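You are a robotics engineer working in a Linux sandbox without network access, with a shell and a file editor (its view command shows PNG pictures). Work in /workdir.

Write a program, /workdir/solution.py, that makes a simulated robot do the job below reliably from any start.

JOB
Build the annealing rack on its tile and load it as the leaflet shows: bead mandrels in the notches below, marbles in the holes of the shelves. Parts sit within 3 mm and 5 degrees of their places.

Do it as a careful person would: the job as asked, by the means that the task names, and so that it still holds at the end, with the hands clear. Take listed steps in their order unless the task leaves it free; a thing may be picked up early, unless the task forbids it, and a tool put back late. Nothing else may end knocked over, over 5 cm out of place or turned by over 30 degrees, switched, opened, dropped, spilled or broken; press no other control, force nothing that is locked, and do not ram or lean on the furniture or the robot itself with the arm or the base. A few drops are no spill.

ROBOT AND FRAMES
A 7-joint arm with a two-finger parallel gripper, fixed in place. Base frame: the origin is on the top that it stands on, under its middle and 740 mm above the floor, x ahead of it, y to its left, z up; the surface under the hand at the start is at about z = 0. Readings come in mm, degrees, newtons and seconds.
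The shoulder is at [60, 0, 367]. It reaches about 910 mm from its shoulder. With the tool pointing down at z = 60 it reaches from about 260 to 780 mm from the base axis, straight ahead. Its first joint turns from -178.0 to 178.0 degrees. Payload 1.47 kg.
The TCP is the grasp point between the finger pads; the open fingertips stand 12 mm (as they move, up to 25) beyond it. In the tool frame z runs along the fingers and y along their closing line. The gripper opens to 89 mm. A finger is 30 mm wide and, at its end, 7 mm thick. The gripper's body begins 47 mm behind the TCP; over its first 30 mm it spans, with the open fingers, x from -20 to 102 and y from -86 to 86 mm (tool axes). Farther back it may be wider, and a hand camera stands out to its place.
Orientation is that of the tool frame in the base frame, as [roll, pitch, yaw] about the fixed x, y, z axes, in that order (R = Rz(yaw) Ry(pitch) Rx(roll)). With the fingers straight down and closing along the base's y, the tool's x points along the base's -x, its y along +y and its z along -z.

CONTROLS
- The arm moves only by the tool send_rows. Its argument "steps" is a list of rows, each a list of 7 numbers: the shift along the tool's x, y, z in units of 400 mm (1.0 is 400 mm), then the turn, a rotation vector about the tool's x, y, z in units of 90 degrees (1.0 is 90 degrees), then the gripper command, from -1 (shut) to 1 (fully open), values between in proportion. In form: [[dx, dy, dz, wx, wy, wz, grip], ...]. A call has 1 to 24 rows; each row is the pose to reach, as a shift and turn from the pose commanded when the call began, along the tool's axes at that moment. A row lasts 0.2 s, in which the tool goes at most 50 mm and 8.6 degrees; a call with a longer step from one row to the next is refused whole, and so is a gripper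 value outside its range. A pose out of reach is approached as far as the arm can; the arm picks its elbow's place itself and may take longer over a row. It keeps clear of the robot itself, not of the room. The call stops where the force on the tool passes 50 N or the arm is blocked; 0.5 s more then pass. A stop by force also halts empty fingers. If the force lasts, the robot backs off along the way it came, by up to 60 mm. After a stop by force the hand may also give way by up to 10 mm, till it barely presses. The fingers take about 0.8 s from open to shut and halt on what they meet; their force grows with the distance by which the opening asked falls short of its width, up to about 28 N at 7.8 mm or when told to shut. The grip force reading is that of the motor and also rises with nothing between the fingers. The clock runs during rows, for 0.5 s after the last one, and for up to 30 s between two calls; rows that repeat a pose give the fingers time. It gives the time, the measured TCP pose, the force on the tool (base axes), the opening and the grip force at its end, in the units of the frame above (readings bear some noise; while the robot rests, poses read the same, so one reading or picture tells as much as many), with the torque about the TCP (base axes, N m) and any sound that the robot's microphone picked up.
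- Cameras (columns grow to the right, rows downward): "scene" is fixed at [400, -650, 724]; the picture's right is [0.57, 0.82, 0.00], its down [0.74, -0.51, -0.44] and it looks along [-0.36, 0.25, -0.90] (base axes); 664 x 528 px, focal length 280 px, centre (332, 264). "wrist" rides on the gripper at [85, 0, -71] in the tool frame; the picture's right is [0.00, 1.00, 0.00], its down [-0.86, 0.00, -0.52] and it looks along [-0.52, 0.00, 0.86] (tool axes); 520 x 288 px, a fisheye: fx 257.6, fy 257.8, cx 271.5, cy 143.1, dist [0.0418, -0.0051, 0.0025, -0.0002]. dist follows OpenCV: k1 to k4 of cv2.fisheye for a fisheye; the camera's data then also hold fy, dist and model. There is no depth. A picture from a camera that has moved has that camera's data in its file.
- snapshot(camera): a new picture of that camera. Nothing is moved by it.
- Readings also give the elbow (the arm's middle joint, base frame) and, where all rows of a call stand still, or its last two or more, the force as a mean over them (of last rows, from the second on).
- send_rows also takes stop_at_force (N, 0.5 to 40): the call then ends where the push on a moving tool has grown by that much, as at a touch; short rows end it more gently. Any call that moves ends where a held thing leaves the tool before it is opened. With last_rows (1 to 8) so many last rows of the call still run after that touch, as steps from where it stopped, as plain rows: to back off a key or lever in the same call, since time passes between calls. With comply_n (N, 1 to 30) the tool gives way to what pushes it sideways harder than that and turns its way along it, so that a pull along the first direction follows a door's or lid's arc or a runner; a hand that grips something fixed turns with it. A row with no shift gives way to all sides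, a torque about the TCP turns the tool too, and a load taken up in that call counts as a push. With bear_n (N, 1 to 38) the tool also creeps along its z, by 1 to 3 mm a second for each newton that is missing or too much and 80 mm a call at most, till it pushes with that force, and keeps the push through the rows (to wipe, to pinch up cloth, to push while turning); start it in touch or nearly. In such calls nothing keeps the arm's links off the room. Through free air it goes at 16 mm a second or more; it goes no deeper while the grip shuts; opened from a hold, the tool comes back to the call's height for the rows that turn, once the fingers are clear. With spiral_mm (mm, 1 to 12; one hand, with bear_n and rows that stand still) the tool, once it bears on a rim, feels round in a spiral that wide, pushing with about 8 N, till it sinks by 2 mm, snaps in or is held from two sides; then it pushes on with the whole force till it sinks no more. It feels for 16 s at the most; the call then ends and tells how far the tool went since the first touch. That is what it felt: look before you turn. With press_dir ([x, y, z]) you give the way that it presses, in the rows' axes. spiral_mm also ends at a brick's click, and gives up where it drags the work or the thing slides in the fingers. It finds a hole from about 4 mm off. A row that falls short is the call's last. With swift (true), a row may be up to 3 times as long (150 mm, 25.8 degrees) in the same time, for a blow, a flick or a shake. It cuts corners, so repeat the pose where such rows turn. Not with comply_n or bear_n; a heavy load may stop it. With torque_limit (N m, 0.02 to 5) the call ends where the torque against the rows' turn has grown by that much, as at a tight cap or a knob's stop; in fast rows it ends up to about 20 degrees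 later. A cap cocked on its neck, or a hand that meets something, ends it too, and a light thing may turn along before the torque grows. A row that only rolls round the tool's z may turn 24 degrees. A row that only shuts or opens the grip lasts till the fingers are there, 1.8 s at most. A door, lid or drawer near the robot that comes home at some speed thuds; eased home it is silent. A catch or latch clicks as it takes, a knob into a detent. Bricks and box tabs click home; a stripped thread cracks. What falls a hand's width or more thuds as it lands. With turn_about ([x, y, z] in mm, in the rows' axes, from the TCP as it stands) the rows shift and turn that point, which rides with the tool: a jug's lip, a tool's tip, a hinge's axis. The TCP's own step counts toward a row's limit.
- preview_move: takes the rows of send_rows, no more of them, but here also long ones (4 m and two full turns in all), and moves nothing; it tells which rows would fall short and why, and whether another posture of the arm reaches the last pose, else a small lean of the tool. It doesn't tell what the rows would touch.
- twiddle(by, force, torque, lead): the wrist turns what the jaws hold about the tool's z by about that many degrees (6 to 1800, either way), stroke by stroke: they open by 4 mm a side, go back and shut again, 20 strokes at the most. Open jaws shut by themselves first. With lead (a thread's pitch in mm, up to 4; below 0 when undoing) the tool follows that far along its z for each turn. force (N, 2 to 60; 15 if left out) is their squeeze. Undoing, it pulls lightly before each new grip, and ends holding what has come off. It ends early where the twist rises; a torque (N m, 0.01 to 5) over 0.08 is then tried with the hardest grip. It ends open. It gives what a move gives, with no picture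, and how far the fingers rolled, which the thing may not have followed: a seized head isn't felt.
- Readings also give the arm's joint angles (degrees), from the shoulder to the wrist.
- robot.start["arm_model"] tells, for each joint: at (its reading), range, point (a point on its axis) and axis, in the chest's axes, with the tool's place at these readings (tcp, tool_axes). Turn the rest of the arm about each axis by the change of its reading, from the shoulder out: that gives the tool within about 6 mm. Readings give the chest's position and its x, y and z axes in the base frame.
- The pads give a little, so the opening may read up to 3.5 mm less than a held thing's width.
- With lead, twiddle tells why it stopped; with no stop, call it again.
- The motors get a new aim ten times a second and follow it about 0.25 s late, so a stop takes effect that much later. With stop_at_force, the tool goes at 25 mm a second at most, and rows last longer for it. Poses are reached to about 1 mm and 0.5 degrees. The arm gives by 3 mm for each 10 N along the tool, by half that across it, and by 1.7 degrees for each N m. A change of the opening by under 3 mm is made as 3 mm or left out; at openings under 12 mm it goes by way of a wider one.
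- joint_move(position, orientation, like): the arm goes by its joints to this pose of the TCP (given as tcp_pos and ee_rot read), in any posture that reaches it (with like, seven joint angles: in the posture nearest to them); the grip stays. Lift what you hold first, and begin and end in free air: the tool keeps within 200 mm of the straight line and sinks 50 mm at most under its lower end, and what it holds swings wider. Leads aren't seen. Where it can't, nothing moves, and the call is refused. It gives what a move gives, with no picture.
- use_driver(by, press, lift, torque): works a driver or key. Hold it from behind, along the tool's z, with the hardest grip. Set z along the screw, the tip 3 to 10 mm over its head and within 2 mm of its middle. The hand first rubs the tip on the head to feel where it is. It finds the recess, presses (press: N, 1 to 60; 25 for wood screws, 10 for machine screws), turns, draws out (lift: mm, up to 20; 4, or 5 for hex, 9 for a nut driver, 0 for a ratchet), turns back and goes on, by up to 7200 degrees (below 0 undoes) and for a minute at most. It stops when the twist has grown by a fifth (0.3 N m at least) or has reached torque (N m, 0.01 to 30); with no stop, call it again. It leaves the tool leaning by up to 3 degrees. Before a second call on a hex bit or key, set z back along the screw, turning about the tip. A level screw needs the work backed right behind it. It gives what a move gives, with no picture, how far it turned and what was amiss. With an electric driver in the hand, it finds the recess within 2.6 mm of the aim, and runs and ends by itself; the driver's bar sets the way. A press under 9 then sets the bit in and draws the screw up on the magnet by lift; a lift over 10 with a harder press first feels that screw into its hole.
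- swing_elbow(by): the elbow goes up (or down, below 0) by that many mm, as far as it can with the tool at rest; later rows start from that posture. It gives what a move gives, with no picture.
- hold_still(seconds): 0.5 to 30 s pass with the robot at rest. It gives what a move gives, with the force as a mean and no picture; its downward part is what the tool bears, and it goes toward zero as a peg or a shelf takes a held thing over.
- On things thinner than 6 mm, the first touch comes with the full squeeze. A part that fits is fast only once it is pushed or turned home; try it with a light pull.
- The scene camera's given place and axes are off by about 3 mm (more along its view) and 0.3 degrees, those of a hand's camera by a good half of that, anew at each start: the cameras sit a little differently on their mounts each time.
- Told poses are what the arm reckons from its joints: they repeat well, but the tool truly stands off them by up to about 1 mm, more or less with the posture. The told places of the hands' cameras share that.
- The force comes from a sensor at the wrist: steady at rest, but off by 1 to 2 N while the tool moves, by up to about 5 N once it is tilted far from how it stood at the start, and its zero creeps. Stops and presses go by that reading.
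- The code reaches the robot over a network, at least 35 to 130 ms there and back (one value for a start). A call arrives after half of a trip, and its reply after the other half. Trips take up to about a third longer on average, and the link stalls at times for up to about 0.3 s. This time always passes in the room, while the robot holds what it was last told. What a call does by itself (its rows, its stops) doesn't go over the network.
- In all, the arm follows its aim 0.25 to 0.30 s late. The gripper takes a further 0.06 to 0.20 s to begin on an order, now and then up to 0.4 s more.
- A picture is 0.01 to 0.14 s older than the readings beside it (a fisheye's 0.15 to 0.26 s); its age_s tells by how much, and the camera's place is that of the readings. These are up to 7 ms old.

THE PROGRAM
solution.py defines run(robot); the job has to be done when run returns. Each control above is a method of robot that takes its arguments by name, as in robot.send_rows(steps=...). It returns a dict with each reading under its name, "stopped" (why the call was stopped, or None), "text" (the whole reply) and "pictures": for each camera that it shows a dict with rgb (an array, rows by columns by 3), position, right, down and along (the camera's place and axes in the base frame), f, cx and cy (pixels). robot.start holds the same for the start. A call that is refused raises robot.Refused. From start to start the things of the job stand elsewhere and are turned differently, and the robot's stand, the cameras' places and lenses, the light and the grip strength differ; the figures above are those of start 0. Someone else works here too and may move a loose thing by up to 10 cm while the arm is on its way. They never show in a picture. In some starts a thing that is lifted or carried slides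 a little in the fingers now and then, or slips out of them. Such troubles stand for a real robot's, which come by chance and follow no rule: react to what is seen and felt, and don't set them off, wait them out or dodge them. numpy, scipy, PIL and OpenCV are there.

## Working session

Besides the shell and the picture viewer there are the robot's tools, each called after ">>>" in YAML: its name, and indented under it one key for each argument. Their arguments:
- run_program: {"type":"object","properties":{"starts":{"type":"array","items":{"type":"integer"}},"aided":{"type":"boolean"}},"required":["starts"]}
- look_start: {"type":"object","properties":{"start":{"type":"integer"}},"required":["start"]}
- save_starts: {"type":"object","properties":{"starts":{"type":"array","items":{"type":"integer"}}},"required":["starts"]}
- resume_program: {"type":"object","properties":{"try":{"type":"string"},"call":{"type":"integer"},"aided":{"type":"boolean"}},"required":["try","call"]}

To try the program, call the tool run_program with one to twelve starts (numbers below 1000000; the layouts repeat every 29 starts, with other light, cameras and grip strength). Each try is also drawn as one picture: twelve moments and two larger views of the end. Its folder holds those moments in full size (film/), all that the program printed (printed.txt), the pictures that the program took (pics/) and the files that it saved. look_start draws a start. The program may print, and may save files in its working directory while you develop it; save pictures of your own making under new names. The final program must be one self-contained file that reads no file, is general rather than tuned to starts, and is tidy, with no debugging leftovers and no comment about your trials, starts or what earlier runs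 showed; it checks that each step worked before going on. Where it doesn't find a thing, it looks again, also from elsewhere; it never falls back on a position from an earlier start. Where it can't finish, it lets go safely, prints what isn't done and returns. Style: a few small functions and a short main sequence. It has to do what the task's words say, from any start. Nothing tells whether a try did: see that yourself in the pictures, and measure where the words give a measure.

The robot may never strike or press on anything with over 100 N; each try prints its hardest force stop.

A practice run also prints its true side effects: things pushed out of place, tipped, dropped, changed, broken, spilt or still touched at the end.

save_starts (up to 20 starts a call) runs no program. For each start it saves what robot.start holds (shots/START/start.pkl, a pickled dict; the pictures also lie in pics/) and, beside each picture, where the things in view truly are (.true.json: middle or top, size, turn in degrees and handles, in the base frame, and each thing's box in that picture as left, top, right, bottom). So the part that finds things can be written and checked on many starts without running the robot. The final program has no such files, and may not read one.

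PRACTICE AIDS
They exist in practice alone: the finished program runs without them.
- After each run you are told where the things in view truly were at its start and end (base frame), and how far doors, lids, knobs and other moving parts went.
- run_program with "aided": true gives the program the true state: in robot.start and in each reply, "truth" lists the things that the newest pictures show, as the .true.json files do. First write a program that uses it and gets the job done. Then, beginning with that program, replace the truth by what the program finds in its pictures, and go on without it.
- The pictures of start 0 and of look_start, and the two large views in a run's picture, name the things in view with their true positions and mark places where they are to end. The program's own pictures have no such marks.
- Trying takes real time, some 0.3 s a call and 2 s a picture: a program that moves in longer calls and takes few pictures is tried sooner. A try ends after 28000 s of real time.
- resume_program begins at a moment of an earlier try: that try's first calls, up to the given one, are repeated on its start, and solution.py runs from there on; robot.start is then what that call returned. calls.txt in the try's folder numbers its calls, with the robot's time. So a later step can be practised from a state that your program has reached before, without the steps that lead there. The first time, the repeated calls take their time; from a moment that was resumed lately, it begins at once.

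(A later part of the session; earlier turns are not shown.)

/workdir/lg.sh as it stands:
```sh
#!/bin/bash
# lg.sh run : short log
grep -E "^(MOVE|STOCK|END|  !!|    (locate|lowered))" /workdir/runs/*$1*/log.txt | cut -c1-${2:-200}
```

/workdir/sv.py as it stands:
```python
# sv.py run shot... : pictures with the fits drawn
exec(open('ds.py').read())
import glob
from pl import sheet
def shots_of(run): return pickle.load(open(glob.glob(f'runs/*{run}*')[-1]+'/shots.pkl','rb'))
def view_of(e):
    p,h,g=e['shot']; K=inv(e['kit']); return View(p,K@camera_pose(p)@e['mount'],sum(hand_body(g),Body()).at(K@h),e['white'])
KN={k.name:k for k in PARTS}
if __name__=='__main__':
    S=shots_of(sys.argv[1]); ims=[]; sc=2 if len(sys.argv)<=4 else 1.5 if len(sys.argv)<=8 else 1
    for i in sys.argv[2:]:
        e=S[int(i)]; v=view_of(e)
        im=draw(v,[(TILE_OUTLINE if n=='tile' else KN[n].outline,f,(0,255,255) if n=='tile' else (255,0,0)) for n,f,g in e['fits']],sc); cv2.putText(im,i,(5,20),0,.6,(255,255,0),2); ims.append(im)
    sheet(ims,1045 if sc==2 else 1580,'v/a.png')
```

>>> run_program:
  starts: [30,31,33,36,37,38,39,44,46,47,50,51]
  aided: true

```text
start 30: the program ran to its end; ended at 741 s after 488 calls; force stops 0; side effects: none; picture: runs/019_start30/film.png
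truly, at the start (base frame, mm): notched mandrel rest middle [681.0, -247.0, 35.0], turned -135.0 degrees; narrow kiln shelf middle [739.0, -276.0, 32.0], turned -135.0 degrees; notched mandrel rest middle [375.0, 59.0, 35.0], turned -135.0 degrees; narrow kiln shelf middle [346.0, 117.0, 32.0], turned -135.0 degrees; kiln post middle [761.0, -46.0, 50.0], turned 116.0 degrees; sea swirl marble middle [748.0, -109.0, 37.0], turned 135.0 degrees; bead mandrel middle [691.0, -30.0, 33.0], turned 135.0 degrees; kiln post middle [437.0, 3.0, 50.0], turned -125.0 degrees; sea swirl marble middle [513.0, 126.0, 37.0], turned 135.0 degrees; bead mandrel middle [592.0, 69.0, 33.0], turned 135.0 degrees; kiln post middle [817.0, -159.0, 50.0], turned -51.0 degrees; sea swirl marble middle [706.0, -151.0, 37.0], turned 135.0 degrees; bead mandrel middle [656.0, -65.0, 33.0], turned 135.0 degrees; kiln post middle [393.0, -188.0, 11.0], turned 140.0 degrees; sea swirl marble middle [471.0, 84.0, 37.0], turned 135.0 degrees; bead mandrel middle [556.0, 33.0, 33.0], turned 135.0 degrees
truly, at the end (base frame, mm): notched mandrel rest middle [487.0, -137.0, 37.0], turned 135.0 degrees; narrow kiln shelf middle [543.0, -79.0, 88.0], turned 135.0 degrees; notched mandrel rest middle [543.0, -80.0, 37.0], turned 135.0 degrees; narrow kiln shelf middle [487.0, -136.0, 88.0], turned 135.0 degrees; kiln post middle [422.0, -72.0, 56.0], turned 70.0 degrees; sea swirl marble middle [569.0, -105.0, 105.0], turned 135.0 degrees; bead mandrel middle [528.0, -121.0, 46.0], turned -135.0 degrees; kiln post middle [551.0, -201.0, 56.0], turned -171.0 degrees; sea swirl marble middle [512.0, -162.0, 105.0], turned 104.0 degrees; bead mandrel middle [477.0, -69.0, 46.0], turned -135.0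 degrees; kiln post middle [607.0, -144.0, 56.0], turned -79.0 degrees; sea swirl marble middle [461.0, -111.0, 105.0], turned 135.0 degrees; bead mandrel middle [553.0, -146.0, 46.0], turned -135.0 degrees; kiln post middle [478.0, -15.0, 56.0], turned -168.0 degrees; sea swirl marble middle [518.0, -54.0, 105.0], turned 90.0 degrees; bead mandrel middle [503.0, -96.0, 46.0], turned -135.0 degrees
The rack is built and loaded.

start 31: the program ran to its end; ended at 726 s after 476 calls; force stops 0; side effects: none; picture: runs/019_start31/film.png
truly, at the start (base frame, mm): notched mandrel rest middle [646.0, -282.0, 35.0], turned -135.0 degrees; narrow kiln shelf middle [704.0, -312.0, 32.0], turned -135.0 degrees; notched mandrel rest middle [340.0, 23.0, 35.0], turned -135.0 degrees; narrow kiln shelf middle [310.0, 81.0, 32.0], turned -135.0 degrees; kiln post middle [357.0, -160.0, 50.0], turned 162.0 degrees; sea swirl marble middle [713.0, -144.0, 37.0], turned 135.0 degrees; bead mandrel middle [656.0, -65.0, 33.0], turned 135.0 degrees; kiln post middle [506.0, 116.0, 50.0], turned -133.0 degrees; sea swirl marble middle [478.0, 91.0, 37.0], turned 135.0 degrees; bead mandrel middle [556.0, 33.0, 33.0], turned 135.0 degrees; kiln post middle [473.0, -349.0, 11.0], turned -42.0 degrees; sea swirl marble middle [670.0, -186.0, 37.0], turned 135.0 degrees; bead mandrel middle [620.0, -101.0, 33.0], turned 135.0 degrees; kiln post middle [378.0, 11.0, 50.0], turned -125.0 degrees; sea swirl marble middle [436.0, 48.0, 37.0], turned 135.0 degrees; bead mandrel middle [521.0, -2.0, 33.0], turned 135.0 degrees
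truly, at the end (base frame, mm): notched mandrel rest middle [452.0, -172.0, 37.0], turned 135.0 degrees; narrow kiln shelf middle [450.0, -172.0, 88.0], turned 135.0 degrees; notched mandrel rest middle [508.0, -116.0, 37.0], turned 135.0 degrees; narrow kiln shelf middle [508.0, -115.0, 88.0], turned 135.0 degrees; kiln post middle [387.0, -108.0, 56.0], turned 146.0 degrees; sea swirl marble middle [425.0, -146.0, 105.0], turned 136.0 degrees; bead mandrel middle [493.0, -157.0, 46.0], turned -135.0 degrees; kiln post middle [515.0, -236.0, 56.0], turned 168.0 degrees; sea swirl marble middle [534.0, -141.0, 105.0], turned 104.0 degrees; bead mandrel middle [442.0, -106.0, 46.0], turned -135.0 degrees; kiln post middle [443.0, -51.0, 56.0], turned -12.0 degrees; sea swirl marble middle [476.0, -197.0, 105.0], turned 145.0 degrees; bead mandrel middle [517.0, -182.0, 46.0], turned -135.0 degrees; kiln post middle [572.0, -180.0, 56.0], turned 177.0 degrees; sea swirl marble middle [483.0, -90.0, 105.0], turned 133.0 degrees; bead mandrel middle [468.0, -131.0, 46.0], turned -135.0 degrees
The rack is built and loaded.

start 33: the program ran to its end; ended at 732 s after 469 calls; force stops 0; side effects: none; picture: runs/019_start33/film.png
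truly, at the start (base frame, mm): notched mandrel rest middle [706.0, 257.0, 35.0], turned -90.0 degrees; narrow kiln shelf middle [768.0, 277.0, 32.0], turned -90.0 degrees; notched mandrel rest middle [274.0, 257.0, 35.0], turned -90.0 degrees; narrow kiln shelf middle [212.0, 277.0, 32.0], turned -90.0 degrees; kiln post middle [684.0, 453.0, 50.0], turned -99.0 degrees; sea swirl marble middle [656.0, 402.0, 37.0], turned 180.0 degrees; bead mandrel middle [560.0, 417.0, 33.0], turned 180.0 degrees; kiln post middle [321.0, 286.0, 50.0], turned -45.0 degrees; sea swirl marble middle [324.0, 402.0, 37.0], turned -180.0 degrees; bead mandrel middle [420.0, 417.0, 33.0], turned 180.0 degrees; kiln post middle [638.0, 258.0, 50.0], turned -130.0 degrees; sea swirl marble middle [656.0, 342.0, 37.0], turned 180.0 degrees; bead mandrel middle [560.0, 367.0, 33.0], turned 180.0 degrees; kiln post middle [547.0, 143.0, 50.0], turned 3.0 degrees; sea swirl marble middle [324.0, 342.0, 37.0], turned -180.0 degrees; bead mandrel middle [420.0, 367.0, 33.0], turned 180.0 degrees
truly, at the end (base frame, mm): notched mandrel rest middle [491.0, 197.0, 37.0], turned -180.0 degrees; narrow kiln shelf middle [490.0, 277.0, 88.0], turned -180.0 degrees; notched mandrel rest middle [491.0, 277.0, 37.0], turned -180.0 degrees; narrow kiln shelf middle [491.0, 198.0, 88.0], turned -180.0 degrees; kiln post middle [399.0, 277.0, 56.0], turned -129.0 degrees; sea swirl marble middle [527.0, 198.0, 105.0], turned 164.0 degrees; bead mandrel middle [509.0, 238.0, 46.0], turned -90.0 degrees; kiln post middle [400.0, 198.0, 56.0], turned -90.0 degrees; sea swirl marble middle [526.0, 277.0, 105.0], turned 166.0 degrees; bead mandrel middle [437.0, 238.0, 46.0], turned -90.0 degrees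; kiln post middle [581.0, 277.0, 56.0], turned -177.0 degrees; sea swirl marble middle [455.0, 198.0, 105.0], turned 180.0 degrees; bead mandrel middle [545.0, 238.0, 46.0], turned -90.0 degrees; kiln post middle [582.0, 197.0, 56.0], turned -11.0 degrees; sea swirl marble middle [454.0, 277.0, 105.0], turned -161.0 degrees; bead mandrel middle [474.0, 238.0, 46.0], turned -90.0 degrees
Setback: the post is not where it was
The rack is built and loaded.

start 36: the program ran to its end; ended at 265 s after 124 calls; force stops 0; side effects: none; picture: runs/019_start36/film.png
truly, at the start (base frame, mm): notched mandrel rest middle [430.0, -177.0, 18.0], turned 136.0 degrees; narrow kiln shelf middle [704.0, -241.0, 32.0], turned -135.0 degrees; notched mandrel rest middle [340.0, 94.0, 35.0], turned -135.0 degrees; narrow kiln shelf middle [310.0, 152.0, 32.0], turned -135.0 degrees; kiln post middle [755.0, -48.0, 50.0], turned 104.0 degrees; sea swirl marble middle [713.0, -73.0, 37.0], turned 135.0 degrees; bead mandrel middle [655.0, 5.0, 33.0], turned 135.0 degrees; kiln post middle [407.0, 82.0, 50.0], turned -107.0 degrees; sea swirl marble middle [478.0, 161.0, 37.0], turned 135.0 degrees; bead mandrel middle [556.0, 104.0, 33.0], turned 135.0 degrees; kiln post middle [739.0, -116.0, 50.0], turned -146.0 degrees; sea swirl marble middle [670.0, -116.0, 37.0], turned 135.0 degrees; bead mandrel middle [620.0, -30.0, 33.0], turned 135.0 degrees; kiln post middle [315.0, -1.0, 54.0], turned 135.0 degrees; sea swirl marble middle [436.0, 119.0, 37.0], turned 135.0 degrees; bead mandrel middle [521.0, 69.0, 33.0], turned 135.0 degrees
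truly, at the end (base frame, mm): notched mandrel rest middle [430.0, -177.0, 18.0], turned 136.0 degrees; narrow kiln shelf middle [704.0, -241.0, 32.0], turned -135.0 degrees; notched mandrel rest middle [450.0, -101.0, 37.0], turned 135.0 degrees; narrow kiln shelf middle [310.0, 152.0, 32.0], turned -135.0 degrees; kiln post middle [755.0, -48.0, 50.0], turned 104.0 degrees; sea swirl marble middle [713.0, -73.0, 37.0], turned 135.0 degrees; bead mandrel middle [655.0, 5.0, 33.0], turned 135.0 degrees; kiln post middle [407.0, 82.0, 50.0], turned -107.0 degrees; sea swirl marble middle [478.0, 161.0, 37.0], turned 135.0 degrees; bead mandrel middle [556.0, 104.0, 33.0], turned 135.0 degrees; kiln post middle [739.0, -116.0, 50.0], turned -146.0 degrees; sea swirl marble middle [670.0, -116.0, 37.0], turned 135.0 degrees; bead mandrel middle [620.0, -30.0, 33.0], turned 135.0 degrees; kiln post middle [315.0, -1.0, 54.0], turned 135.0 degrees; sea swirl marble middle [436.0, 119.0, 37.0], turned 135.0 degrees; bead mandrel middle [521.0, 69.0, 33.0], turned 135.0 degrees
Setback: no rest can be taken
Setback: no rest can be taken
Setback: no rest can be taken
Setback: no rest can be taken
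Not in place: rest, mandrel, mandrel, mandrel, mandrel, post, post, post, post, shelf, shelf, marble, marble, marble, marble

start 37: the program ran to its end; ended at 743 s after 482 calls; force stops 0; side effects: none; picture: runs/019_start37/film.png
truly, at the start (base frame, mm): notched mandrel rest middle [307.0, -656.0, 35.0], turned 180.0 degrees; narrow kiln shelf middle [327.0, -718.0, 32.0], turned 180.0 degrees; notched mandrel rest middle [307.0, -224.0, 35.0], turned 180.0 degrees; narrow kiln shelf middle [327.0, -162.0, 32.0], turned 180.0 degrees; kiln post middle [308.0, -577.0, 50.0], turned -11.0 degrees; sea swirl marble middle [452.0, -606.0, 37.0], turned 90.0 degrees; bead mandrel middle [467.0, -510.0, 33.0], turned 90.0 degrees; kiln post middle [190.0, -341.0, 50.0], turned -13.0 degrees; sea swirl marble middle [452.0, -274.0, 37.0], turned 90.0 degrees; bead mandrel middle [467.0, -370.0, 33.0], turned 90.0 degrees; kiln post middle [201.0, -660.0, 50.0], turned 1.0 degrees; sea swirl marble middle [392.0, -606.0, 37.0], turned 90.0 degrees; bead mandrel middle [417.0, -510.0, 33.0], turned 90.0 degrees; kiln post middle [506.0, -239.0, 25.0], turned 90.0 degrees; sea swirl marble middle [392.0, -274.0, 37.0], turned 90.0 degrees; bead mandrel middle [417.0, -370.0, 33.0], turned 90.0 degrees
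truly, at the end (base frame, mm): narrow kiln shelf middle [328.0, -441.0, 88.0], turned 90.0 degrees; notched mandrel rest middle [327.0, -441.0, 37.0], turned 90.0 degrees; narrow kiln shelf middle [247.0, -440.0, 88.0], turned 90.0 degrees; kiln post middle [327.0, -531.0, 56.0], turned -40.0 degrees; sea swirl marble middle [328.0, -477.0, 105.0], turned 90.0 degrees; bead mandrel middle [288.0, -459.0, 46.0], turned -180.0 degrees; kiln post middle [247.0, -349.0, 56.0], turned -42.0 degrees; sea swirl marble middle [247.0, -404.0, 105.0], turned 62.0 degrees; bead mandrel middle [288.0, -387.0, 46.0], turned 180.0 degrees; kiln post middle [247.0, -531.0, 56.0], turned -12.0 degrees; sea swirl marble middle [247.0, -476.0, 105.0], turned 91.0 degrees; bead mandrel middle [288.0, -495.0, 46.0], turned -180.0 degrees; kiln post middle [327.0, -349.0, 56.0], turned 49.0 degrees; sea swirl marble middle [328.0, -405.0, 105.0], turned 45.0 degrees; bead mandrel middle [288.0, -423.0, 46.0], turned -180.0 degrees; rack tile middle [287.0, -441.0, 22.0], turned 90.0 degrees
The rack is built and loaded.

start 38: the program ran to its end; ended at 318 s after 118 calls; force stops 0; side effects: none; picture: runs/019_start38/film.png
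truly, at the start (base frame, mm): notched mandrel rest middle [625.0, -346.0, 32.0], turned -134.0 degrees; narrow kiln shelf middle [739.0, -347.0, 32.0], turned -135.0 degrees; notched mandrel rest middle [422.0, 145.0, 32.0], turned -45.0 degrees; narrow kiln shelf middle [346.0, 46.0, 32.0], turned -135.0 degrees; kiln post middle [653.0, -258.0, 50.0], turned 76.0 degrees; sea swirl marble middle [748.0, -179.0, 37.0], turned 135.0 degrees; bead mandrel middle [691.0, -101.0, 33.0], turned 135.0 degrees; kiln post middle [306.0, -160.0, 22.0], turned -7.0 degrees; sea swirl marble middle [513.0, 55.0, 37.0], turned 135.0 degrees; bead mandrel middle [592.0, -2.0, 33.0], turned 135.0 degrees; kiln post middle [806.0, -200.0, 50.0], turned -52.0 degrees; sea swirl marble middle [706.0, -222.0, 37.0], turned 135.0 degrees; bead mandrel middle [656.0, -136.0, 33.0], turned 135.0 degrees; kiln post middle [385.0, -111.0, 50.0], turned -150.0 degrees; sea swirl marble middle [471.0, 13.0, 37.0], turned 135.0 degrees; bead mandrel middle [557.0, -37.0, 33.0], turned 135.0 degrees
truly, at the end (base frame, mm): notched mandrel rest middle [486.0, -207.0, 37.0], turned 135.0 degrees; narrow kiln shelf middle [739.0, -347.0, 32.0], turned -135.0 degrees; notched mandrel rest middle [422.0, 145.0, 32.0], turned -45.0 degrees; narrow kiln shelf middle [346.0, 46.0, 32.0], turned -135.0 degrees; kiln post middle [653.0, -258.0, 50.0], turned 76.0 degrees; sea swirl marble middle [748.0, -179.0, 37.0], turned 135.0 degrees; bead mandrel middle [691.0, -101.0, 33.0], turned 135.0 degrees; kiln post middle [306.0, -160.0, 22.0], turned -7.0 degrees; sea swirl marble middle [513.0, 55.0, 37.0], turned 135.0 degrees; bead mandrel middle [592.0, -2.0, 33.0], turned 135.0 degrees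; kiln post middle [806.0, -200.0, 50.0], turned -52.0 degrees; sea swirl marble middle [706.0, -222.0, 37.0], turned 135.0 degrees; bead mandrel middle [656.0, -136.0, 33.0], turned 135.0 degrees; kiln post middle [385.0, -111.0, 50.0], turned -150.0 degrees; sea swirl marble middle [471.0, 13.0, 37.0], turned 135.0 degrees; bead mandrel middle [557.0, -37.0, 33.0], turned 135.0 degrees
Setback: no rest can be taken
Setback: no rest can be taken
Setback: no rest can be taken
Setback: no rest can be taken
Not in place: rest, mandrel, mandrel, mandrel, mandrel, post, post, post, post, shelf, shelf, marble, marble, marble, marble

start 39: the program ran to its end; ended at 677 s after 432 calls; force stops 0; side effects: none; picture: runs/019_start39/film.png
truly, at the start (base frame, mm): notched mandrel rest middle [681.0, -247.0, 35.0], turned -135.0 degrees; narrow kiln shelf middle [739.0, -276.0, 32.0], turned -135.0 degrees; notched mandrel rest middle [375.0, 59.0, 35.0], turned -135.0 degrees; narrow kiln shelf middle [346.0, 117.0, 32.0], turned -135.0 degrees; kiln post middle [658.0, -177.0, 50.0], turned -19.0 degrees; sea swirl marble middle [748.0, -109.0, 37.0], turned 135.0 degrees; bead mandrel middle [691.0, -30.0, 33.0], turned 135.0 degrees; kiln post middle [370.0, -64.0, 50.0], turned -170.0 degrees; sea swirl marble middle [513.0, 126.0, 37.0], turned 135.0 degrees; bead mandrel middle [592.0, 69.0, 33.0], turned 135.0 degrees; kiln post middle [490.0, -223.0, 50.0], turned -68.0 degrees; sea swirl marble middle [706.0, -151.0, 37.0], turned 135.0 degrees; bead mandrel middle [656.0, -65.0, 33.0], turned 135.0 degrees; kiln post middle [298.0, -4.0, 50.0], turned -131.0 degrees; sea swirl marble middle [471.0, 84.0, 37.0], turned 135.0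 degrees; bead mandrel middle [556.0, 33.0, 33.0], turned 135.0 degrees
truly, at the end (base frame, mm): narrow kiln shelf middle [544.0, -80.0, 88.0], turned 135.0 degrees; notched mandrel rest middle [543.0, -80.0, 37.0], turned 135.0 degrees; narrow kiln shelf middle [486.0, -136.0, 88.0], turned 135.0 degrees; kiln post middle [551.0, -200.0, 56.0], turned -48.0 degrees; sea swirl marble middle [569.0, -105.0, 105.0], turned 135.0 degrees; bead mandrel middle [529.0, -121.0, 46.0], turned -135.0 degrees; kiln post middle [607.0, -144.0, 56.0], turned 159.0 degrees; sea swirl marble middle [512.0, -162.0, 105.0], turned 104.0 degrees; bead mandrel middle [477.0, -70.0, 46.0], turned -135.0 degrees; kiln post middle [422.0, -72.0, 56.0], turned -83.0 degrees; sea swirl marble middle [461.0, -111.0, 105.0], turned 135.0 degrees; bead mandrel middle [554.0, -147.0, 46.0], turned -135.0 degrees; kiln post middle [479.0, -16.0, 56.0], turned -177.0 degrees; sea swirl marble middle [518.0, -54.0, 105.0], turned 91.0 degrees; bead mandrel middle [503.0, -96.0, 46.0], turned -135.0 degrees; rack tile middle [514.0, -108.0, 22.0], turned 135.0 degrees
The rack is built and loaded.

start 44: the program ran to its end; ended at 958 s after 565 calls; force stops 0; side effects: none; picture: runs/019_start44/film.png
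truly, at the start (base frame, mm): notched mandrel rest middle [681.0, -247.0, 35.0], turned -135.0 degrees; narrow kiln shelf middle [739.0, -276.0, 32.0], turned -135.0 degrees; notched mandrel rest middle [375.0, 59.0, 35.0], turned -135.0 degrees; narrow kiln shelf middle [346.0, 117.0, 32.0], turned -135.0 degrees; kiln post middle [485.0, -278.0, 11.0], turned 141.0 degrees; sea swirl marble middle [748.0, -109.0, 37.0], turned 135.0 degrees; bead mandrel middle [691.0, -30.0, 33.0], turned 135.0 degrees; kiln post middle [298.0, -28.0, 50.0], turned -93.0 degrees; sea swirl marble middle [513.0, 126.0, 37.0], turned 135.0 degrees; bead mandrel middle [592.0, 69.0, 33.0], turned 135.0 degrees; kiln post middle [717.0, -4.0, 50.0], turned 59.0 degrees; sea swirl marble middle [706.0, -151.0, 37.0], turned 135.0 degrees; bead mandrel middle [656.0, -65.0, 33.0], turned 135.0 degrees; kiln post middle [483.0, -203.0, 50.0], turned 133.0 degrees; sea swirl marble middle [471.0, 84.0, 37.0], turned 135.0 degrees; bead mandrel middle [556.0, 33.0, 33.0], turned 135.0 degrees
truly, at the end (base frame, mm): narrow kiln shelf middle [543.0, -80.0, 88.0], turned 135.0 degrees; notched mandrel rest middle [543.0, -80.0, 37.0], turned 135.0 degrees; narrow kiln shelf middle [487.0, -136.0, 88.0], turned 135.0 degrees; kiln post middle [479.0, -16.0, 56.0], turned 169.0 degrees; sea swirl marble middle [569.0, -105.0, 105.0], turned 138.0 degrees; bead mandrel middle [477.0, -69.0, 46.0], turned -135.0 degrees; kiln post middle [607.0, -144.0, 56.0], turned -139.0 degrees; sea swirl marble middle [512.0, -161.0, 105.0], turned 103.0 degrees; bead mandrel middle [529.0, -121.0, 46.0], turned -135.0 degrees; kiln post middle [551.0, -200.0, 56.0], turned 12.0 degrees; sea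 swirl marble middle [461.0, -110.0, 105.0], turned 136.0 degrees; bead mandrel middle [503.0, -95.0, 46.0], turned -135.0 degrees; kiln post middle [422.0, -72.0, 56.0], turned 88.0 degrees; sea swirl marble middle [518.0, -54.0, 105.0], turned 91.0 degrees; bead mandrel middle [554.0, -146.0, 46.0], turned -135.0 degrees; rack tile middle [514.0, -108.0, 22.0], turned 135.0 degrees
Setback: the post is not well in the fingers
Setback: the post did not stay where it was put
The rack is built and loaded.

start 46: the program ran to its end; ended at 657 s after 440 calls; force stops 0; side effects: none; picture: runs/019_start46/film.png
truly, at the start (base frame, mm): notched mandrel rest middle [646.0, -353.0, 35.0], turned -135.0 degrees; narrow kiln shelf middle [704.0, -382.0, 32.0], turned -135.0 degrees; notched mandrel rest middle [340.0, -47.0, 35.0], turned -135.0 degrees; narrow kiln shelf middle [310.0, 11.0, 32.0], turned -135.0 degrees; kiln post middle [806.0, -280.0, 50.0], turned -43.0 degrees; sea swirl marble middle [713.0, -215.0, 37.0], turned 135.0 degrees; bead mandrel middle [656.0, -136.0, 33.0], turned 135.0 degrees; kiln post middle [320.0, -182.0, 50.0], turned -96.0 degrees; sea swirl marble middle [478.0, 20.0, 37.0], turned 135.0 degrees; bead mandrel middle [557.0, -37.0, 33.0], turned 135.0 degrees; kiln post middle [635.0, -292.0, 50.0], turned -67.0 degrees; sea swirl marble middle [670.0, -257.0, 37.0], turned 135.0 degrees; bead mandrel middle [620.0, -172.0, 33.0], turned 135.0 degrees; kiln post middle [408.0, -278.0, 50.0], turned 104.0 degrees; sea swirl marble middle [436.0, -22.0, 37.0], turned 135.0 degrees; bead mandrel middle [521.0, -73.0, 33.0], turned 135.0 degrees
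truly, at the end (base frame, mm): notched mandrel rest middle [451.0, -243.0, 37.0], turned -45.0 degrees; narrow kiln shelf middle [508.0, -186.0, 88.0], turned 135.0 degrees; notched mandrel rest middle [508.0, -186.0, 37.0], turned 135.0 degrees; narrow kiln shelf middle [451.0, -243.0, 88.0], turned 135.0 degrees; kiln post middle [443.0, -121.0, 56.0], turned -103.0 degrees; sea swirl marble middle [477.0, -268.0, 105.0], turned 118.0 degrees; bead mandrel middle [493.0, -227.0, 46.0], turned -135.0 degrees; kiln post middle [572.0, -250.0, 56.0], turned -124.0 degrees; sea swirl marble middle [426.0, -217.0, 105.0], turned 105.0 degrees; bead mandrel middle [441.0, -176.0, 46.0], turned -135.0 degrees; kiln post middle [386.0, -179.0, 56.0], turned -81.0 degrees; sea swirl marble middle [533.0, -211.0, 105.0], turned 138.0 degrees; bead mandrel middle [517.0, -253.0, 46.0], turned -135.0 degrees; kiln post middle [515.0, -307.0, 56.0], turned 90.0 degrees; sea swirl marble middle [482.0, -161.0, 105.0], turned 153.0 degrees; bead mandrel middle [467.0, -202.0, 46.0], turned -135.0 degrees
The rack is built and loaded.

start 47: the program ran to its end; ended at 776 s after 496 calls; force stops 0; side effects: none; picture: runs/019_start47/film.png
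truly, at the start (base frame, mm): notched mandrel rest middle [257.0, -606.0, 35.0], turned 180.0 degrees; narrow kiln shelf middle [277.0, -668.0, 32.0], turned 180.0 degrees; notched mandrel rest middle [257.0, -174.0, 35.0], turned 180.0 degrees; narrow kiln shelf middle [277.0, -112.0, 32.0], turned 180.0 degrees; kiln post middle [258.0, -526.0, 50.0], turned 136.0 degrees; sea swirl marble middle [402.0, -556.0, 37.0], turned 90.0 degrees; bead mandrel middle [417.0, -460.0, 33.0], turned 90.0 degrees; kiln post middle [273.0, -216.0, 50.0], turned -121.0 degrees; sea swirl marble middle [402.0, -224.0, 37.0], turned 90.0 degrees; bead mandrel middle [417.0, -320.0, 33.0], turned 90.0 degrees; kiln post middle [196.0, -508.0, 35.0], turned 175.0 degrees; sea swirl marble middle [342.0, -556.0, 37.0], turned 90.0 degrees; bead mandrel middle [367.0, -460.0, 33.0], turned 90.0 degrees; kiln post middle [101.0, -363.0, 11.0], turned -88.0 degrees; sea swirl marble middle [342.0, -224.0, 37.0], turned 90.0 degrees; bead mandrel middle [367.0, -320.0, 33.0], turned 90.0 degrees
truly, at the end (base frame, mm): narrow kiln shelf middle [198.0, -391.0, 88.0], turned 90.0 degrees; notched mandrel rest middle [277.0, -391.0, 37.0], turned 90.0 degrees; narrow kiln shelf middle [277.0, -390.0, 88.0], turned 90.0 degrees; kiln post middle [197.0, -300.0, 56.0], turned 108.0 degrees; sea swirl marble middle [277.0, -426.0, 105.0], turned 98.0 degrees; bead mandrel middle [238.0, -409.0, 46.0], turned -180.0 degrees; kiln post middle [277.0, -481.0, 56.0], turned 164.0 degrees; sea swirl marble middle [197.0, -355.0, 105.0], turned 58.0 degrees; bead mandrel middle [238.0, -337.0, 46.0], turned -180.0 degrees; kiln post middle [198.0, -482.0, 56.0], turned 168.0 degrees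; sea swirl marble middle [198.0, -427.0, 105.0], turned 88.0 degrees; bead mandrel middle [238.0, -445.0, 46.0], turned -180.0 degrees; kiln post middle [277.0, -299.0, 56.0], turned -16.0 degrees; sea swirl marble middle [277.0, -354.0, 105.0], turned 44.0 degrees; bead mandrel middle [237.0, -373.0, 46.0], turned -180.0 degrees; rack tile middle [237.0, -390.0, 22.0], turned 90.0 degrees
The rack is built and loaded.

start 50: the program ran to its end; ended at 785 s after 498 calls; force stops 0; side effects: none; picture: runs/019_start50/film.png
truly, at the start (base frame, mm): notched mandrel rest middle [656.0, 307.0, 35.0], turned -90.0 degrees; narrow kiln shelf middle [718.0, 327.0, 32.0], turned -90.0 degrees; notched mandrel rest middle [224.0, 307.0, 35.0], turned -90.0 degrees; narrow kiln shelf middle [162.0, 327.0, 32.0], turned -90.0 degrees; kiln post middle [581.0, 309.0, 50.0], turned 144.0 degrees; sea swirl marble middle [606.0, 452.0, 37.0], turned 180.0 degrees; bead mandrel middle [510.0, 467.0, 33.0], turned 180.0 degrees; kiln post middle [235.0, 199.0, 50.0], turned 153.0 degrees; sea swirl marble middle [274.0, 452.0, 37.0], turned -180.0 degrees; bead mandrel middle [370.0, 467.0, 33.0], turned 180.0 degrees; kiln post middle [488.0, 144.0, 11.0], turned 9.0 degrees; sea swirl marble middle [606.0, 392.0, 37.0], turned 180.0 degrees; bead mandrel middle [510.0, 417.0, 33.0], turned 180.0 degrees; kiln post middle [268.0, 319.0, 50.0], turned 93.0 degrees; sea swirl marble middle [274.0, 392.0, 37.0], turned 180.0 degrees; bead mandrel middle [370.0, 417.0, 33.0], turned 180.0 degrees
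truly, at the end (base frame, mm): notched mandrel rest middle [441.0, 248.0, 37.0], turned -180.0 degrees; narrow kiln shelf middle [441.0, 327.0, 88.0], turned -180.0 degrees; notched mandrel rest middle [441.0, 328.0, 37.0], turned -180.0 degrees; narrow kiln shelf middle [441.0, 248.0, 88.0], turned -180.0 degrees; kiln post middle [532.0, 248.0, 56.0], turned 114.0 degrees; sea swirl marble middle [477.0, 327.0, 105.0], turned -180.0 degrees; bead mandrel middle [460.0, 287.0, 46.0], turned -90.0 degrees; kiln post middle [532.0, 327.0, 56.0], turned 109.0 degrees; sea swirl marble middle [477.0, 248.0, 105.0], turned 150.0 degrees; bead mandrel middle [387.0, 287.0, 46.0], turned -90.0 degrees; kiln post middle [350.0, 327.0, 56.0], turned -100.0 degrees; sea swirl marble middle [405.0, 248.0, 105.0], turned -180.0 degrees; bead mandrel middle [496.0, 288.0, 46.0], turned -90.0 degrees; kiln post middle [350.0, 247.0, 56.0], turned 48.0 degrees; sea swirl marble middle [405.0, 327.0, 105.0], turned 138.0 degrees; bead mandrel middle [423.0, 287.0, 46.0], turned -90.0 degrees
The rack is built and loaded.

start 51: the program ran to its end; ended at 721 s after 468 calls; force stops 0; side effects: none; picture: runs/019_start51/film.png
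truly, at the start (base frame, mm): notched mandrel rest middle [681.0, -247.0, 35.0], turned -135.0 degrees; narrow kiln shelf middle [739.0, -276.0, 32.0], turned -135.0 degrees; notched mandrel rest middle [375.0, 59.0, 35.0], turned -135.0 degrees; narrow kiln shelf middle [346.0, 117.0, 32.0], turned -135.0 degrees; kiln post middle [839.0, -178.0, 50.0], turned 58.0 degrees; sea swirl marble middle [748.0, -109.0, 37.0], turned 135.0 degrees; bead mandrel middle [691.0, -30.0, 33.0], turned 135.0 degrees; kiln post middle [260.0, 11.0, 50.0], turned 46.0 degrees; sea swirl marble middle [513.0, 126.0, 37.0], turned 135.0 degrees; bead mandrel middle [592.0, 69.0, 33.0], turned 135.0 degrees; kiln post middle [529.0, -328.0, 11.0], turned 136.0 degrees; sea swirl marble middle [706.0, -151.0, 37.0], turned 135.0 degrees; bead mandrel middle [656.0, -65.0, 33.0], turned 135.0 degrees; kiln post middle [401.0, -153.0, 36.0], turned -148.0 degrees; sea swirl marble middle [471.0, 84.0, 37.0], turned 135.0 degrees; bead mandrel middle [556.0, 33.0, 33.0], turned 135.0 degrees
truly, at the end (base frame, mm): notched mandrel rest middle [486.0, -137.0, 37.0], turned 135.0 degrees; narrow kiln shelf middle [543.0, -79.0, 88.0], turned 135.0 degrees; notched mandrel rest middle [543.0, -80.0, 37.0], turned 135.0 degrees; narrow kiln shelf middle [487.0, -136.0, 88.0], turned 135.0 degrees; kiln post middle [607.0, -144.0, 56.0], turned 14.0 degrees; sea swirl marble middle [568.0, -105.0, 105.0], turned 128.0 degrees; bead mandrel middle [528.0, -121.0, 46.0], turned -135.0 degrees; kiln post middle [422.0, -72.0, 56.0], turned 0.0 degrees; sea swirl marble middle [512.0, -162.0, 105.0], turned 105.0 degrees; bead mandrel middle [477.0, -70.0, 46.0], turned -135.0 degrees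; kiln post middle [479.0, -16.0, 56.0], turned -168.0 degrees; sea swirl marble middle [461.0, -111.0, 105.0], turned 138.0 degrees; bead mandrel middle [554.0, -146.0, 46.0], turned -135.0 degrees; kiln post middle [551.0, -201.0, 56.0], turned -174.0 degrees; sea swirl marble middle [517.0, -54.0, 105.0], turned 92.0 degrees; bead mandrel middle [503.0, -95.0, 46.0], turned -135.0 degrees
The rack is built and loaded.
```

```bash
cd /workdir
for d in runs/019*; do echo $d $(grep "END" $d/log.txt); done | cut -c1-260; grep -h "truth mandrel" runs/019*/log.txt | awk '{print $3,$5}' | tr -d '()' | tr ',' ' ' | python -c "
import sys,numpy as np
a=np.loadtxt(sys.stdin); print(len(a),'truth y',a[:,1].mean().round(2),a[:,1].std().round(2),np.abs(a[:,1]).max(),'seen',a[:,4].mean().round(2),a[:,4].std().round(2),np.abs(a[:,4]).max(),np.corrcoef(a[:,1],a[:,4])[0,1])"; for s in 36 38; do ./lg.sh 019_start$s 330 | grep -v "^    lo"; done
```

```text
runs/019_start30 END truth rest(-1.9,-0.0,-0.0) shel(-1.1,-0.7,-0.0) marb(-1.3,-0.6,-0.3) mand(-1.6,-0.3,0.0) post(-1.4,0.1,0.0) mand(-0.7,-1.1,-0.0) marb(-1.2,-0.7,-0.3) mand(-2.2,-0.3,-0.0) | n 16 mean (-1.1,-0.3,-0.1) END cpu 52
runs/019_start31 END truth | n 16 mean (0.2,-0.2,-0.1) END cpu 61
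runs/019_start33 END truth rest(-1.6,0.4,-0.0) rest(-1.7,0.5,0.0) shel(-1.5,-0.5,-0.0) marb(-1.5,-0.5,-0.3) mand(-1.6,-0.5,0.0) post(-1.6,-0.7,-0.0) mand(-1.6,-0.6,-0.0) marb(-1.5,-0.6,-0.3) mand(-1.6,-0.5,0.0) post(-1.5,0.6,0.0) mand(-2.6,-0.6,-0.0) | n 16 me
runs/019_start36 END truth rest(-38.9,68.3,-19.0) shel(-187.0,-0.2,-24.0) shel(187.5,0.5,-24.0) post(-86.6,-172.7,-6.0) marb(-74.5,-125.3,-19.0) mand(21.6,-139.5,-23.0) post(69.5,-18.6,-6.0) marb(75.1,-124.7,-19.0) mand(-20.4,-139.5,-23.0) post(-123.3,-113.3,-
runs/019_start37 END truth shel(-1.6,-0.9,0.0) rest(-1.7,0.1,0.0) marb(-1.6,-1.0,-0.3) mand(-1.7,-1.0,0.0) mand(-1.7,-0.9,-0.0) mand(-1.7,-1.0,0.0) marb(-1.6,-0.9,-0.3) mand(-1.7,-0.9,-0.0) tile(16.3,0.1,-24.0) | n 16 mean (-0.1,-0.4,-1.6) END cpu 51
runs/019_start38 END truth shel(-187.1,0.3,-24.0) rest(202.9,-123.7,-24.0) shel(186.7,0.1,-24.0) post(-63.3,-1.9,-6.0) marb(-74.7,-124.9,-19.0) mand(20.8,-139.8,-23.0) post(69.4,94.1,-34.0) marb(75.0,-124.3,-19.0) mand(-21.2,-139.9,-23.0) post(-130.5,-151.1,-6
runs/019_start39 END truth shel(-1.2,-0.8,0.0) mand(-1.6,-1.2,-0.0) mand(-1.7,-0.5,-0.0) mand(-1.5,-0.5,0.0) tile(-17.8,0.2,-24.0) | n 16 mean (-1.8,-0.4,-1.6) END cpu 59
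runs/019_start44 END truth shel(-0.8,-1.1,-0.0) post(-1.4,-0.3,0.0) marb(-0.9,-0.9,-0.3) mand(-0.4,-1.4,0.0) mand(-1.9,-1.3,-0.0) mand(-1.2,-1.4,0.0) marb(-0.8,-1.0,-0.3) mand(-1.3,-1.3,-0.0) tile(17.9,0.1,-24.0) | n 16 mean (0.4,-0.8,-1.6) END cpu 135
runs/019_start46 END truth shel(-1.2,-0.9,0.0) rest(-1.2,-0.9,0.0) marb(-1.3,-0.9,-0.3) mand(-1.6,-1.3,0.0) marb(-1.1,-1.0,-0.3) mand(-1.5,-0.6,-0.0) | n 16 mean (-1.0,-0.6,-0.1) END cpu 51
runs/019_start47 END truth shel(-1.1,-1.1,-0.0) mand(-1.1,-1.1,-0.0) mand(-1.1,-1.1,0.0) post(-1.1,-1.1,-0.0) marb(-1.1,-1.1,-0.3) mand(-1.1,-1.1,-0.0) tile(17.9,-0.1,-24.0) | n 16 mean (0.4,-0.5,-1.6) END cpu 56
runs/019_start50 END truth mand(-1.6,0.6,-0.0) mand(-1.6,-0.4,-0.0) | n 16 mean (-0.7,0.1,-0.1) END cpu 63
runs/019_start51 END truth shel(-0.2,-1.8,0.0) rest(-0.9,-1.1,0.0) shel(-1.0,-1.9,-0.0) mand(-1.3,-1.5,0.0) post(-0.7,-1.1,-0.0) marb(-1.0,-1.2,-0.3) mand(-1.2,-1.4,-0.0) post(-1.4,-1.0,-0.0) marb(-0.9,-1.1,-0.3) mand(-1.4,-2.3,0.0) post(-1.2,-1.3,0.0) mand(-1
41 truth y -0.65 0.64 2.2 seen -0.27 0.6 2.0 0.3885658520887646
STOCK re(-43,109,22)t97 re(217,-20,35)t90 ma(-70,-130,33) ma(-70,-180,33) ma(70,-130,33) ma(70,-180,33) po(160,-59,50)t0 po(-179,-213,50)t0 po(-216,-153,50)t0 po(165,65,54)t0 sh(-278,-40,32) sh(278,-40,32) ma(-166,-105,37) ma(-166,-165,37) ma(166,-105,37) ma(166,-165,37)
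MOVE rest (217,-20,35) -> (0,40,37) w 12 cost 2.3 (216.7,-20.2,59.3)hd-90 ln-0 (-0.0,40.0,61.3)hd180 ln-0 cpu 41
MOVE none
  !! nudge no rest can be taken
STOCK re(-43,109,22)t97 re* ma(-70,-130,33) ma(-70,-180,33) ma(70,-130,33) ma(70,-180,33) po(160,-59,50)t0 po(-179,-213,50)t0 po(-216,-153,50)t0 po(165,65,54)t0 sh(-278,-40,32) sh(278,-40,32) ma(-166,-104,37) ma(-167,-165,37) ma(166,-105,37) ma(166,-165,37)
MOVE none
  !! nudge no rest can be taken
STOCK re(-43,109,22)t97 re* ma(-70,-130,33) ma(-70,-180,33) ma(70,-130,33) ma(70,-180,33) po(160,-59,50)t0 po(-179,-213,50)t0 po(-216,-153,50)t0 po(166,65,54)t0 sh(-278,-40,32) sh(278,-40,32) ma(-166,-105,37) ma(-167,-164,37) ma(166,-105,37) ma(167,-165,37)
MOVE none
  !! nudge no rest can be taken
STOCK re(-43,109,22)t97 re* ma(-70,-130,33) ma(-70,-180,33) ma(70,-130,33) ma(70,-180,33) po(160,-59,50)t0 po(-179,-213,50)t0 po(-216,-153,50)t0 po(166,65,54)t0 sh(-278,-40,32) sh(278,-40,32) ma(-166,-105,37) ma(-167,-165,37) ma(167,-105,37) ma(167,-165,37)
MOVE none
  !! nudge no rest can be taken
STOCK re(-43,109,22)t97 re* ma(-70,-130,33) ma(-70,-180,33) ma(70,-130,33) ma(70,-180,33) po(160,-59,50)t0 po(-179,-213,50)t0 po(-216,-153,50)t0 po(166,65,54)t0 sh(-278,-40,32) sh(278,-40,32) ma(-166,-104,37) ma(-166,-165,37) ma(166,-105,37) ma(166,-165,37)
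END truth rest(-38.9,68.3,-19.0) shel(-187.0,-0.2,-24.0) shel(187.5,0.5,-24.0) post(-86.6,-172.7,-6.0) marb(-74.5,-125.3,-19.0) mand(21.6,-139.5,-23.0) post(69.5,-18.6,-6.0) marb(75.1,-124.7,-19.0) mand(-20.4,-139.5,-23.0) post(-123.3,-113.3,-6.0) marb(-74.5,-64.5,-19.0) mand(21.6,-90.0,-23.0) post(75.8,25.1,-2.0) marb(75.1,-65.
END cpu 111
STOCK re(-196,40,32)t90 re(294,-164,32)t90 ma(-70,-130,33) ma(-70,-180,33) ma(70,-130,33) ma(70,-180,33) po(139,43,50)t0 po(-154,-42,50)t0 po(160,134,25)t58 po(-223,-191,50)t0 sh(-278,-40,32) sh(278,-40,32) ma(-166,-105,37) ma(-167,-165,37) ma(166,-105,37) ma(166,-165,37)
MOVE rest (-196,40,32) -> (0,40,37) w 12 cost 1.9 (-196.0,40.2,60.3)hd-89 ln0 (-0.0,40.0,65.3)hd180 ln-0 cpu 39
MOVE none
  !! nudge no rest can be taken
STOCK re* re(294,-164,32)t90 ma(-70,-130,33) ma(-70,-180,33) ma(70,-130,33) ma(70,-180,33) po(139,43,50)t0 po(-154,-42,50)t0 po(160,134,24)t58 po(-223,-191,50)t0 sh(-278,-40,32) sh(278,-40,32) ma(-166,-105,37) ma(-166,-165,37) ma(166,-105,37) ma(166,-165,37)
MOVE none
  !! nudge no rest can be taken
STOCK re* re(294,-164,32)t90 ma(-70,-130,33) ma(-70,-180,33) ma(70,-130,33) ma(70,-180,33) po(139,43,50)t0 po(-154,-42,50)t0 po(161,135,24)t58 po(-223,-191,50)t0 sh(-278,-40,32) sh(278,-40,32) ma(-166,-104,37) ma(-166,-165,37) ma(166,-105,37) ma(166,-165,37)
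MOVE none
  !! nudge no rest can be taken
STOCK re* re(294,-164,32)t90 ma(-70,-130,33) ma(-70,-180,33) ma(70,-130,33) ma(70,-180,33) po(139,43,50)t0 po(-154,-42,50)t0 po(160,134,24)t58 po(-223,-191,50)t0 sh(-278,-40,32) sh(278,-40,32) ma(-166,-105,37) ma(-167,-165,37) ma(166,-105,37) ma(166,-165,37)
MOVE none
  !! nudge no rest can be taken
STOCK re* re(294,-164,32)t90 ma(-70,-130,33) ma(-70,-180,33) ma(70,-130,33) ma(70,-180,33) po(139,43,50)t0 po(-154,-42,50)t0 po(160,134,24)t58 po(-223,-191,50)t0 sh(-278,-40,32) sh(278,-40,32) ma(-166,-105,37) ma(-166,-165,37) ma(166,-105,37) ma(166,-165,37)
END truth shel(-187.1,0.3,-24.0) rest(202.9,-123.7,-24.0) shel(186.7,0.1,-24.0) post(-63.3,-1.9,-6.0) marb(-74.7,-124.9,-19.0) mand(20.8,-139.8,-23.0) post(69.4,94.1,-34.0) marb(75.0,-124.3,-19.0) mand(-21.2,-139.9,-23.0) post(-130.5,-151.1,-6.0) marb(-75.4,-64.8,-19.0) mand(20.8,-90.3,-23.0) post(48.2,3.6,-6.0) marb(75.0,-64.9,
END cpu 172
```

```bash
cd /workdir; export OMP_NUM_THREADS=1 OPENBLAS_NUM_THREADS=1; cat ck.py t_why.py; cat t_plan.py; ls runs/019_start36 runs/019_start38; python tab.py 2>/dev/null | grep -E "^ ?(7|9) " | cut -c1-400; grep -A5 -E "^S (7|9)$" a.txt; python sv.py 019_start36 5 6 7 4
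```

```text
src=open('t_why.py').read(); exec(src[:src.index("if __name__=='__main__':\n  for s in map")])
import glob
def from_ck(run,n=None):
    d=glob.glob(f'runs/*{run}*')[-1]
    if n is None: n=max(int(f.split('_')[-1][:-4]) for f in glob.glob(d+'/ck_*.pkl'))
    state=pickle.load(open(f'{d}/ck_{n}.pkl','rb')); r=R()
    arm=Arm.__new__(Arm); vars(arm).update(state['arm']); arm.robot,arm.reading=r,state['reading']
    arm.kinematics=Kinematics.__new__(Kinematics); vars(arm.kinematics).update(state['kin'])
    r.k=Kinematics.__new__(Kinematics); vars(r.k).update(state['kin']); r.k.low=r.k.low-7; r.k.high=r.k.high+7
    r.g=89; r.n=0; r.out(arm.aim,np.array(arm.reading['joint angles']))
    b=Bench(arm); vars(b).update(state['bench']); b.walls=Body(state['walls'])
    for p,q in zip(b.parts,state['parts']): vars(p).update(q)
    return b
src=open('t_plan.py').read(); exec(src[:src.index('for s in [int')])
def why(b,p,frames,n=12,sel=lambda g:True):
    o=b.world(p); out=[]
    for g in p.kind.grips:
        if not sel(g): continue
        H=np.array(frames)@g.hand; c=awkwardness(b.arm,H)
        for h,ci in zip(H,c):
            if ci<99: out.append((ci+g.cost,g,h))
    k=0; seen=set()
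    for c,g,h in sorted(out,key=lambda r:r[0]):
        key=_f(h[:3,3])+_h(h)
        if key in seen: continue
        seen.add(key)
        cl=clearances(h,min(g.width+6,89),o)
        if min(cl)<-4: continue
        q=next(b.arm.kinematics.postures(b.arm.kit@h),None)
        print('   c%.1f w%d'%(c,g.width),_f(h[:3,3]),_h(h),_f(cl,1),None if q is None else _f(q),b.arm.posture([h],o) is not None,b.arm.posture([backed(h,d) for d in (0,60,130)],o) is not None)
        k+=1
        if k>=n: break
def stuck(s):
    b=bench_of(s)
    for i in range(30):
        if not open_goals(b): return b,None
        try: m=next_move(b,*open_goals(b)[0])
        except Trouble as e: return b,open_goals(b)[0]
        m.part.pose=tidied(m.part.kind,m.target)
if __name__=='__main__':
  for s in map(int,sys.argv[2:]):
    b,g=stuck(s)
    if g is None: print('S',s,'ok'); continue
    print('S',s,'base',_f(inv(b.arm.kit)[:3,3]),g[0].name, 'leaflet',_f(b.walls.solids[0][0]@np.r_[0,-145,75,1]),_f(turn_of(b.walls.solids[0][0])))
    for p in b.parts:
        if p.kind is g[0] and not p.placed:
            print('  ',_f(p.pose[:3,3]),_f(p.pose[:3,2],2),'wall %.1f'%b.walls.distance(apply(p.pose,p.kind.body.skin(4))).min(), 'covered',in_the_way(p.kind,p.pose,union(o.body for o in b.parts if o is not p)))
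            why(b,p,p.pose@np.array(p.kind.symmetries),int(sys.argv[1]))
exec(open('ds.py').read())
for f in ('e_bench','f_plan','g_job'): exec(open(f'src/{f}.py').read())
def _f(v, n=0): return "(" + ",".join(f"{x:.{n}f}" for x in v) + ")"
def _h(T): return "hd%.0f ln%.0f ro%.0f" % (np.degrees(np.arctan2(T[1, 0], T[0, 0])), np.degrees(np.arcsin(T[2, 0])), np.degrees(np.arcsin(T[2, 1])))
import os
class R:
    """kinematic stand-in for the robot"""
    class Refused(Exception): pass
    def out(self,T,q): 
        self.T,self.q=T,q; return {'tcp_pos':T[:3,3],'ee_rot':Rotation.from_matrix(T[:3,:3]).as_euler('xyz',degrees=True),'joint angles':q,'finger_gap':self.g,'stopped':None,'text':''}
    def joint_move(self,position,orientation,like): self.n+=1; return self.out(reading_pose({'tcp_pos':position,'ee_rot':orientation}),np.array(like))
    def send_rows(self,steps,**k):
        q=self.q; self.g=(steps[-1][6]+1)*44.5
        for s in steps:
            T=self.T@pose(np.array(s[:3])*400,np.array(s[3:6])*90); q2=self.k.solve(T,q)
            if q2 is None: print('      row out of reach',_f(q))
            else: q=q2
        return self.out(T,q)
def bench_of(s):
    r=R(); r.start=pickle.load(open(f'shots/{s}/start.pkl','rb')); arm=Arm(r); b=Bench(arm); r.k=Kinematics(r.start); r.k.low=r.k.low-7; r.k.high=r.k.high+7; r.g=89; r.n=0; r.out(arm.aim,np.array(r.start['joint angles']))
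    arm.kit,b.walls,ps=pickle.load(open(f'v/b{s}.pkl','rb'))
    for p,q in zip(b.parts,ps): p.pose=tidied(p.kind,q)
    arm.move(raised(arm.hand, max(0, 400 - arm.hand[2, 3])))
    return b
def act(b,m):
    arm=b.arm; o=b.world(m.part); h=m.source@m.grip.hand; held=inv(m.grip.hand); t=m.target@m.grip.hand
    arm.travel(backed(h,HOVER),b.world(),onward=[h]); arm.jaws(m.grip.width); arm.move(h,10); m.q=arm.reading['joint angles']; arm.move(raised(h,25),10)
    arm.travel(raised(t,m.part.kind.sink+18),o,m.part.kind.body.at(held),[t]); arm.move(t,10); m.part.pose=tidied(m.part.kind,m.target); m.part.staged=True; arm.move(backed(t,HOVER),10); arm.jaws(89)
for s in [int(a) for a in sys.argv[1:] if __name__=='__main__']:
    b=bench_of(s); print('S',s)
    for i in range(24):
        if not open_goals(b): break
        t=time.time()
        try: m=next_move(b,*open_goals(b)[0])
        except Trouble as e: print('  !!',e); break
        if m is None: print('  !! none'); break
        t=time.time()-t; n=b.arm.robot.n; note=''
        try: act(b,m)
        except Trouble as e: note='!! '+str(e); b.failed+=[f@m.grip.hand for f in (m.source,m.target)]
        if b.arm.robot.n>n+2: note+=' legs%d'%(b.arm.robot.n-n)
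        if m.cost>8 or note or not m.part.placed or t>3: print('  ',m.part.kind.name,_f(m.source[:3,3]),_f(m.target[:3,3]),m.grip.width,'c%.1f'%m.cost,_h(m.source@m.grip.hand),'|',_h(m.target@m.grip.hand),'%.0fs'%t,_f(m.q) if hasattr(m,'q') and (abs(m.q[4])>70 or abs(m.q[2])>25 or m.q[3]>160) else '',note)
runs/019_start36:
calls.txt
ck_105.pkl
ck_23.pkl
ck_51.pkl
ck_69.pkl
ck_87.pkl
film
film.png
log.txt
pics
printed.txt
shots.pkl
solution.py

runs/019_start38:
calls.txt
ck_23.pkl
ck_45.pkl
ck_63.pkl
ck_81.pkl
ck_99.pkl
film
film.png
log.txt
pics
printed.txt
shots.pkl
solution.py
S 7
S 8
   post (201,-219,25) (160,-50,50) 22 c14.5 hd-90 ln-45 ro0 | hd-25 ln45 ro0 2s  
S 9
   post (161,136,21) (380,-170,10) 22 c6.7 hd-89 ln-24 ro0 | hd-105 ln0 ro0 5s  
   post (380,-170,10) (440,-110,36) 22 c17.2 hd-105 ln-45 ro0 | hd172 ln45 ro0 3s  
S 10
   rest (-216,-19,35) (0,40,37) 12 c0.8 hd-90 ln-0 ro0 | hd180 ln-0 ro0 0s   legs3
S 11
```

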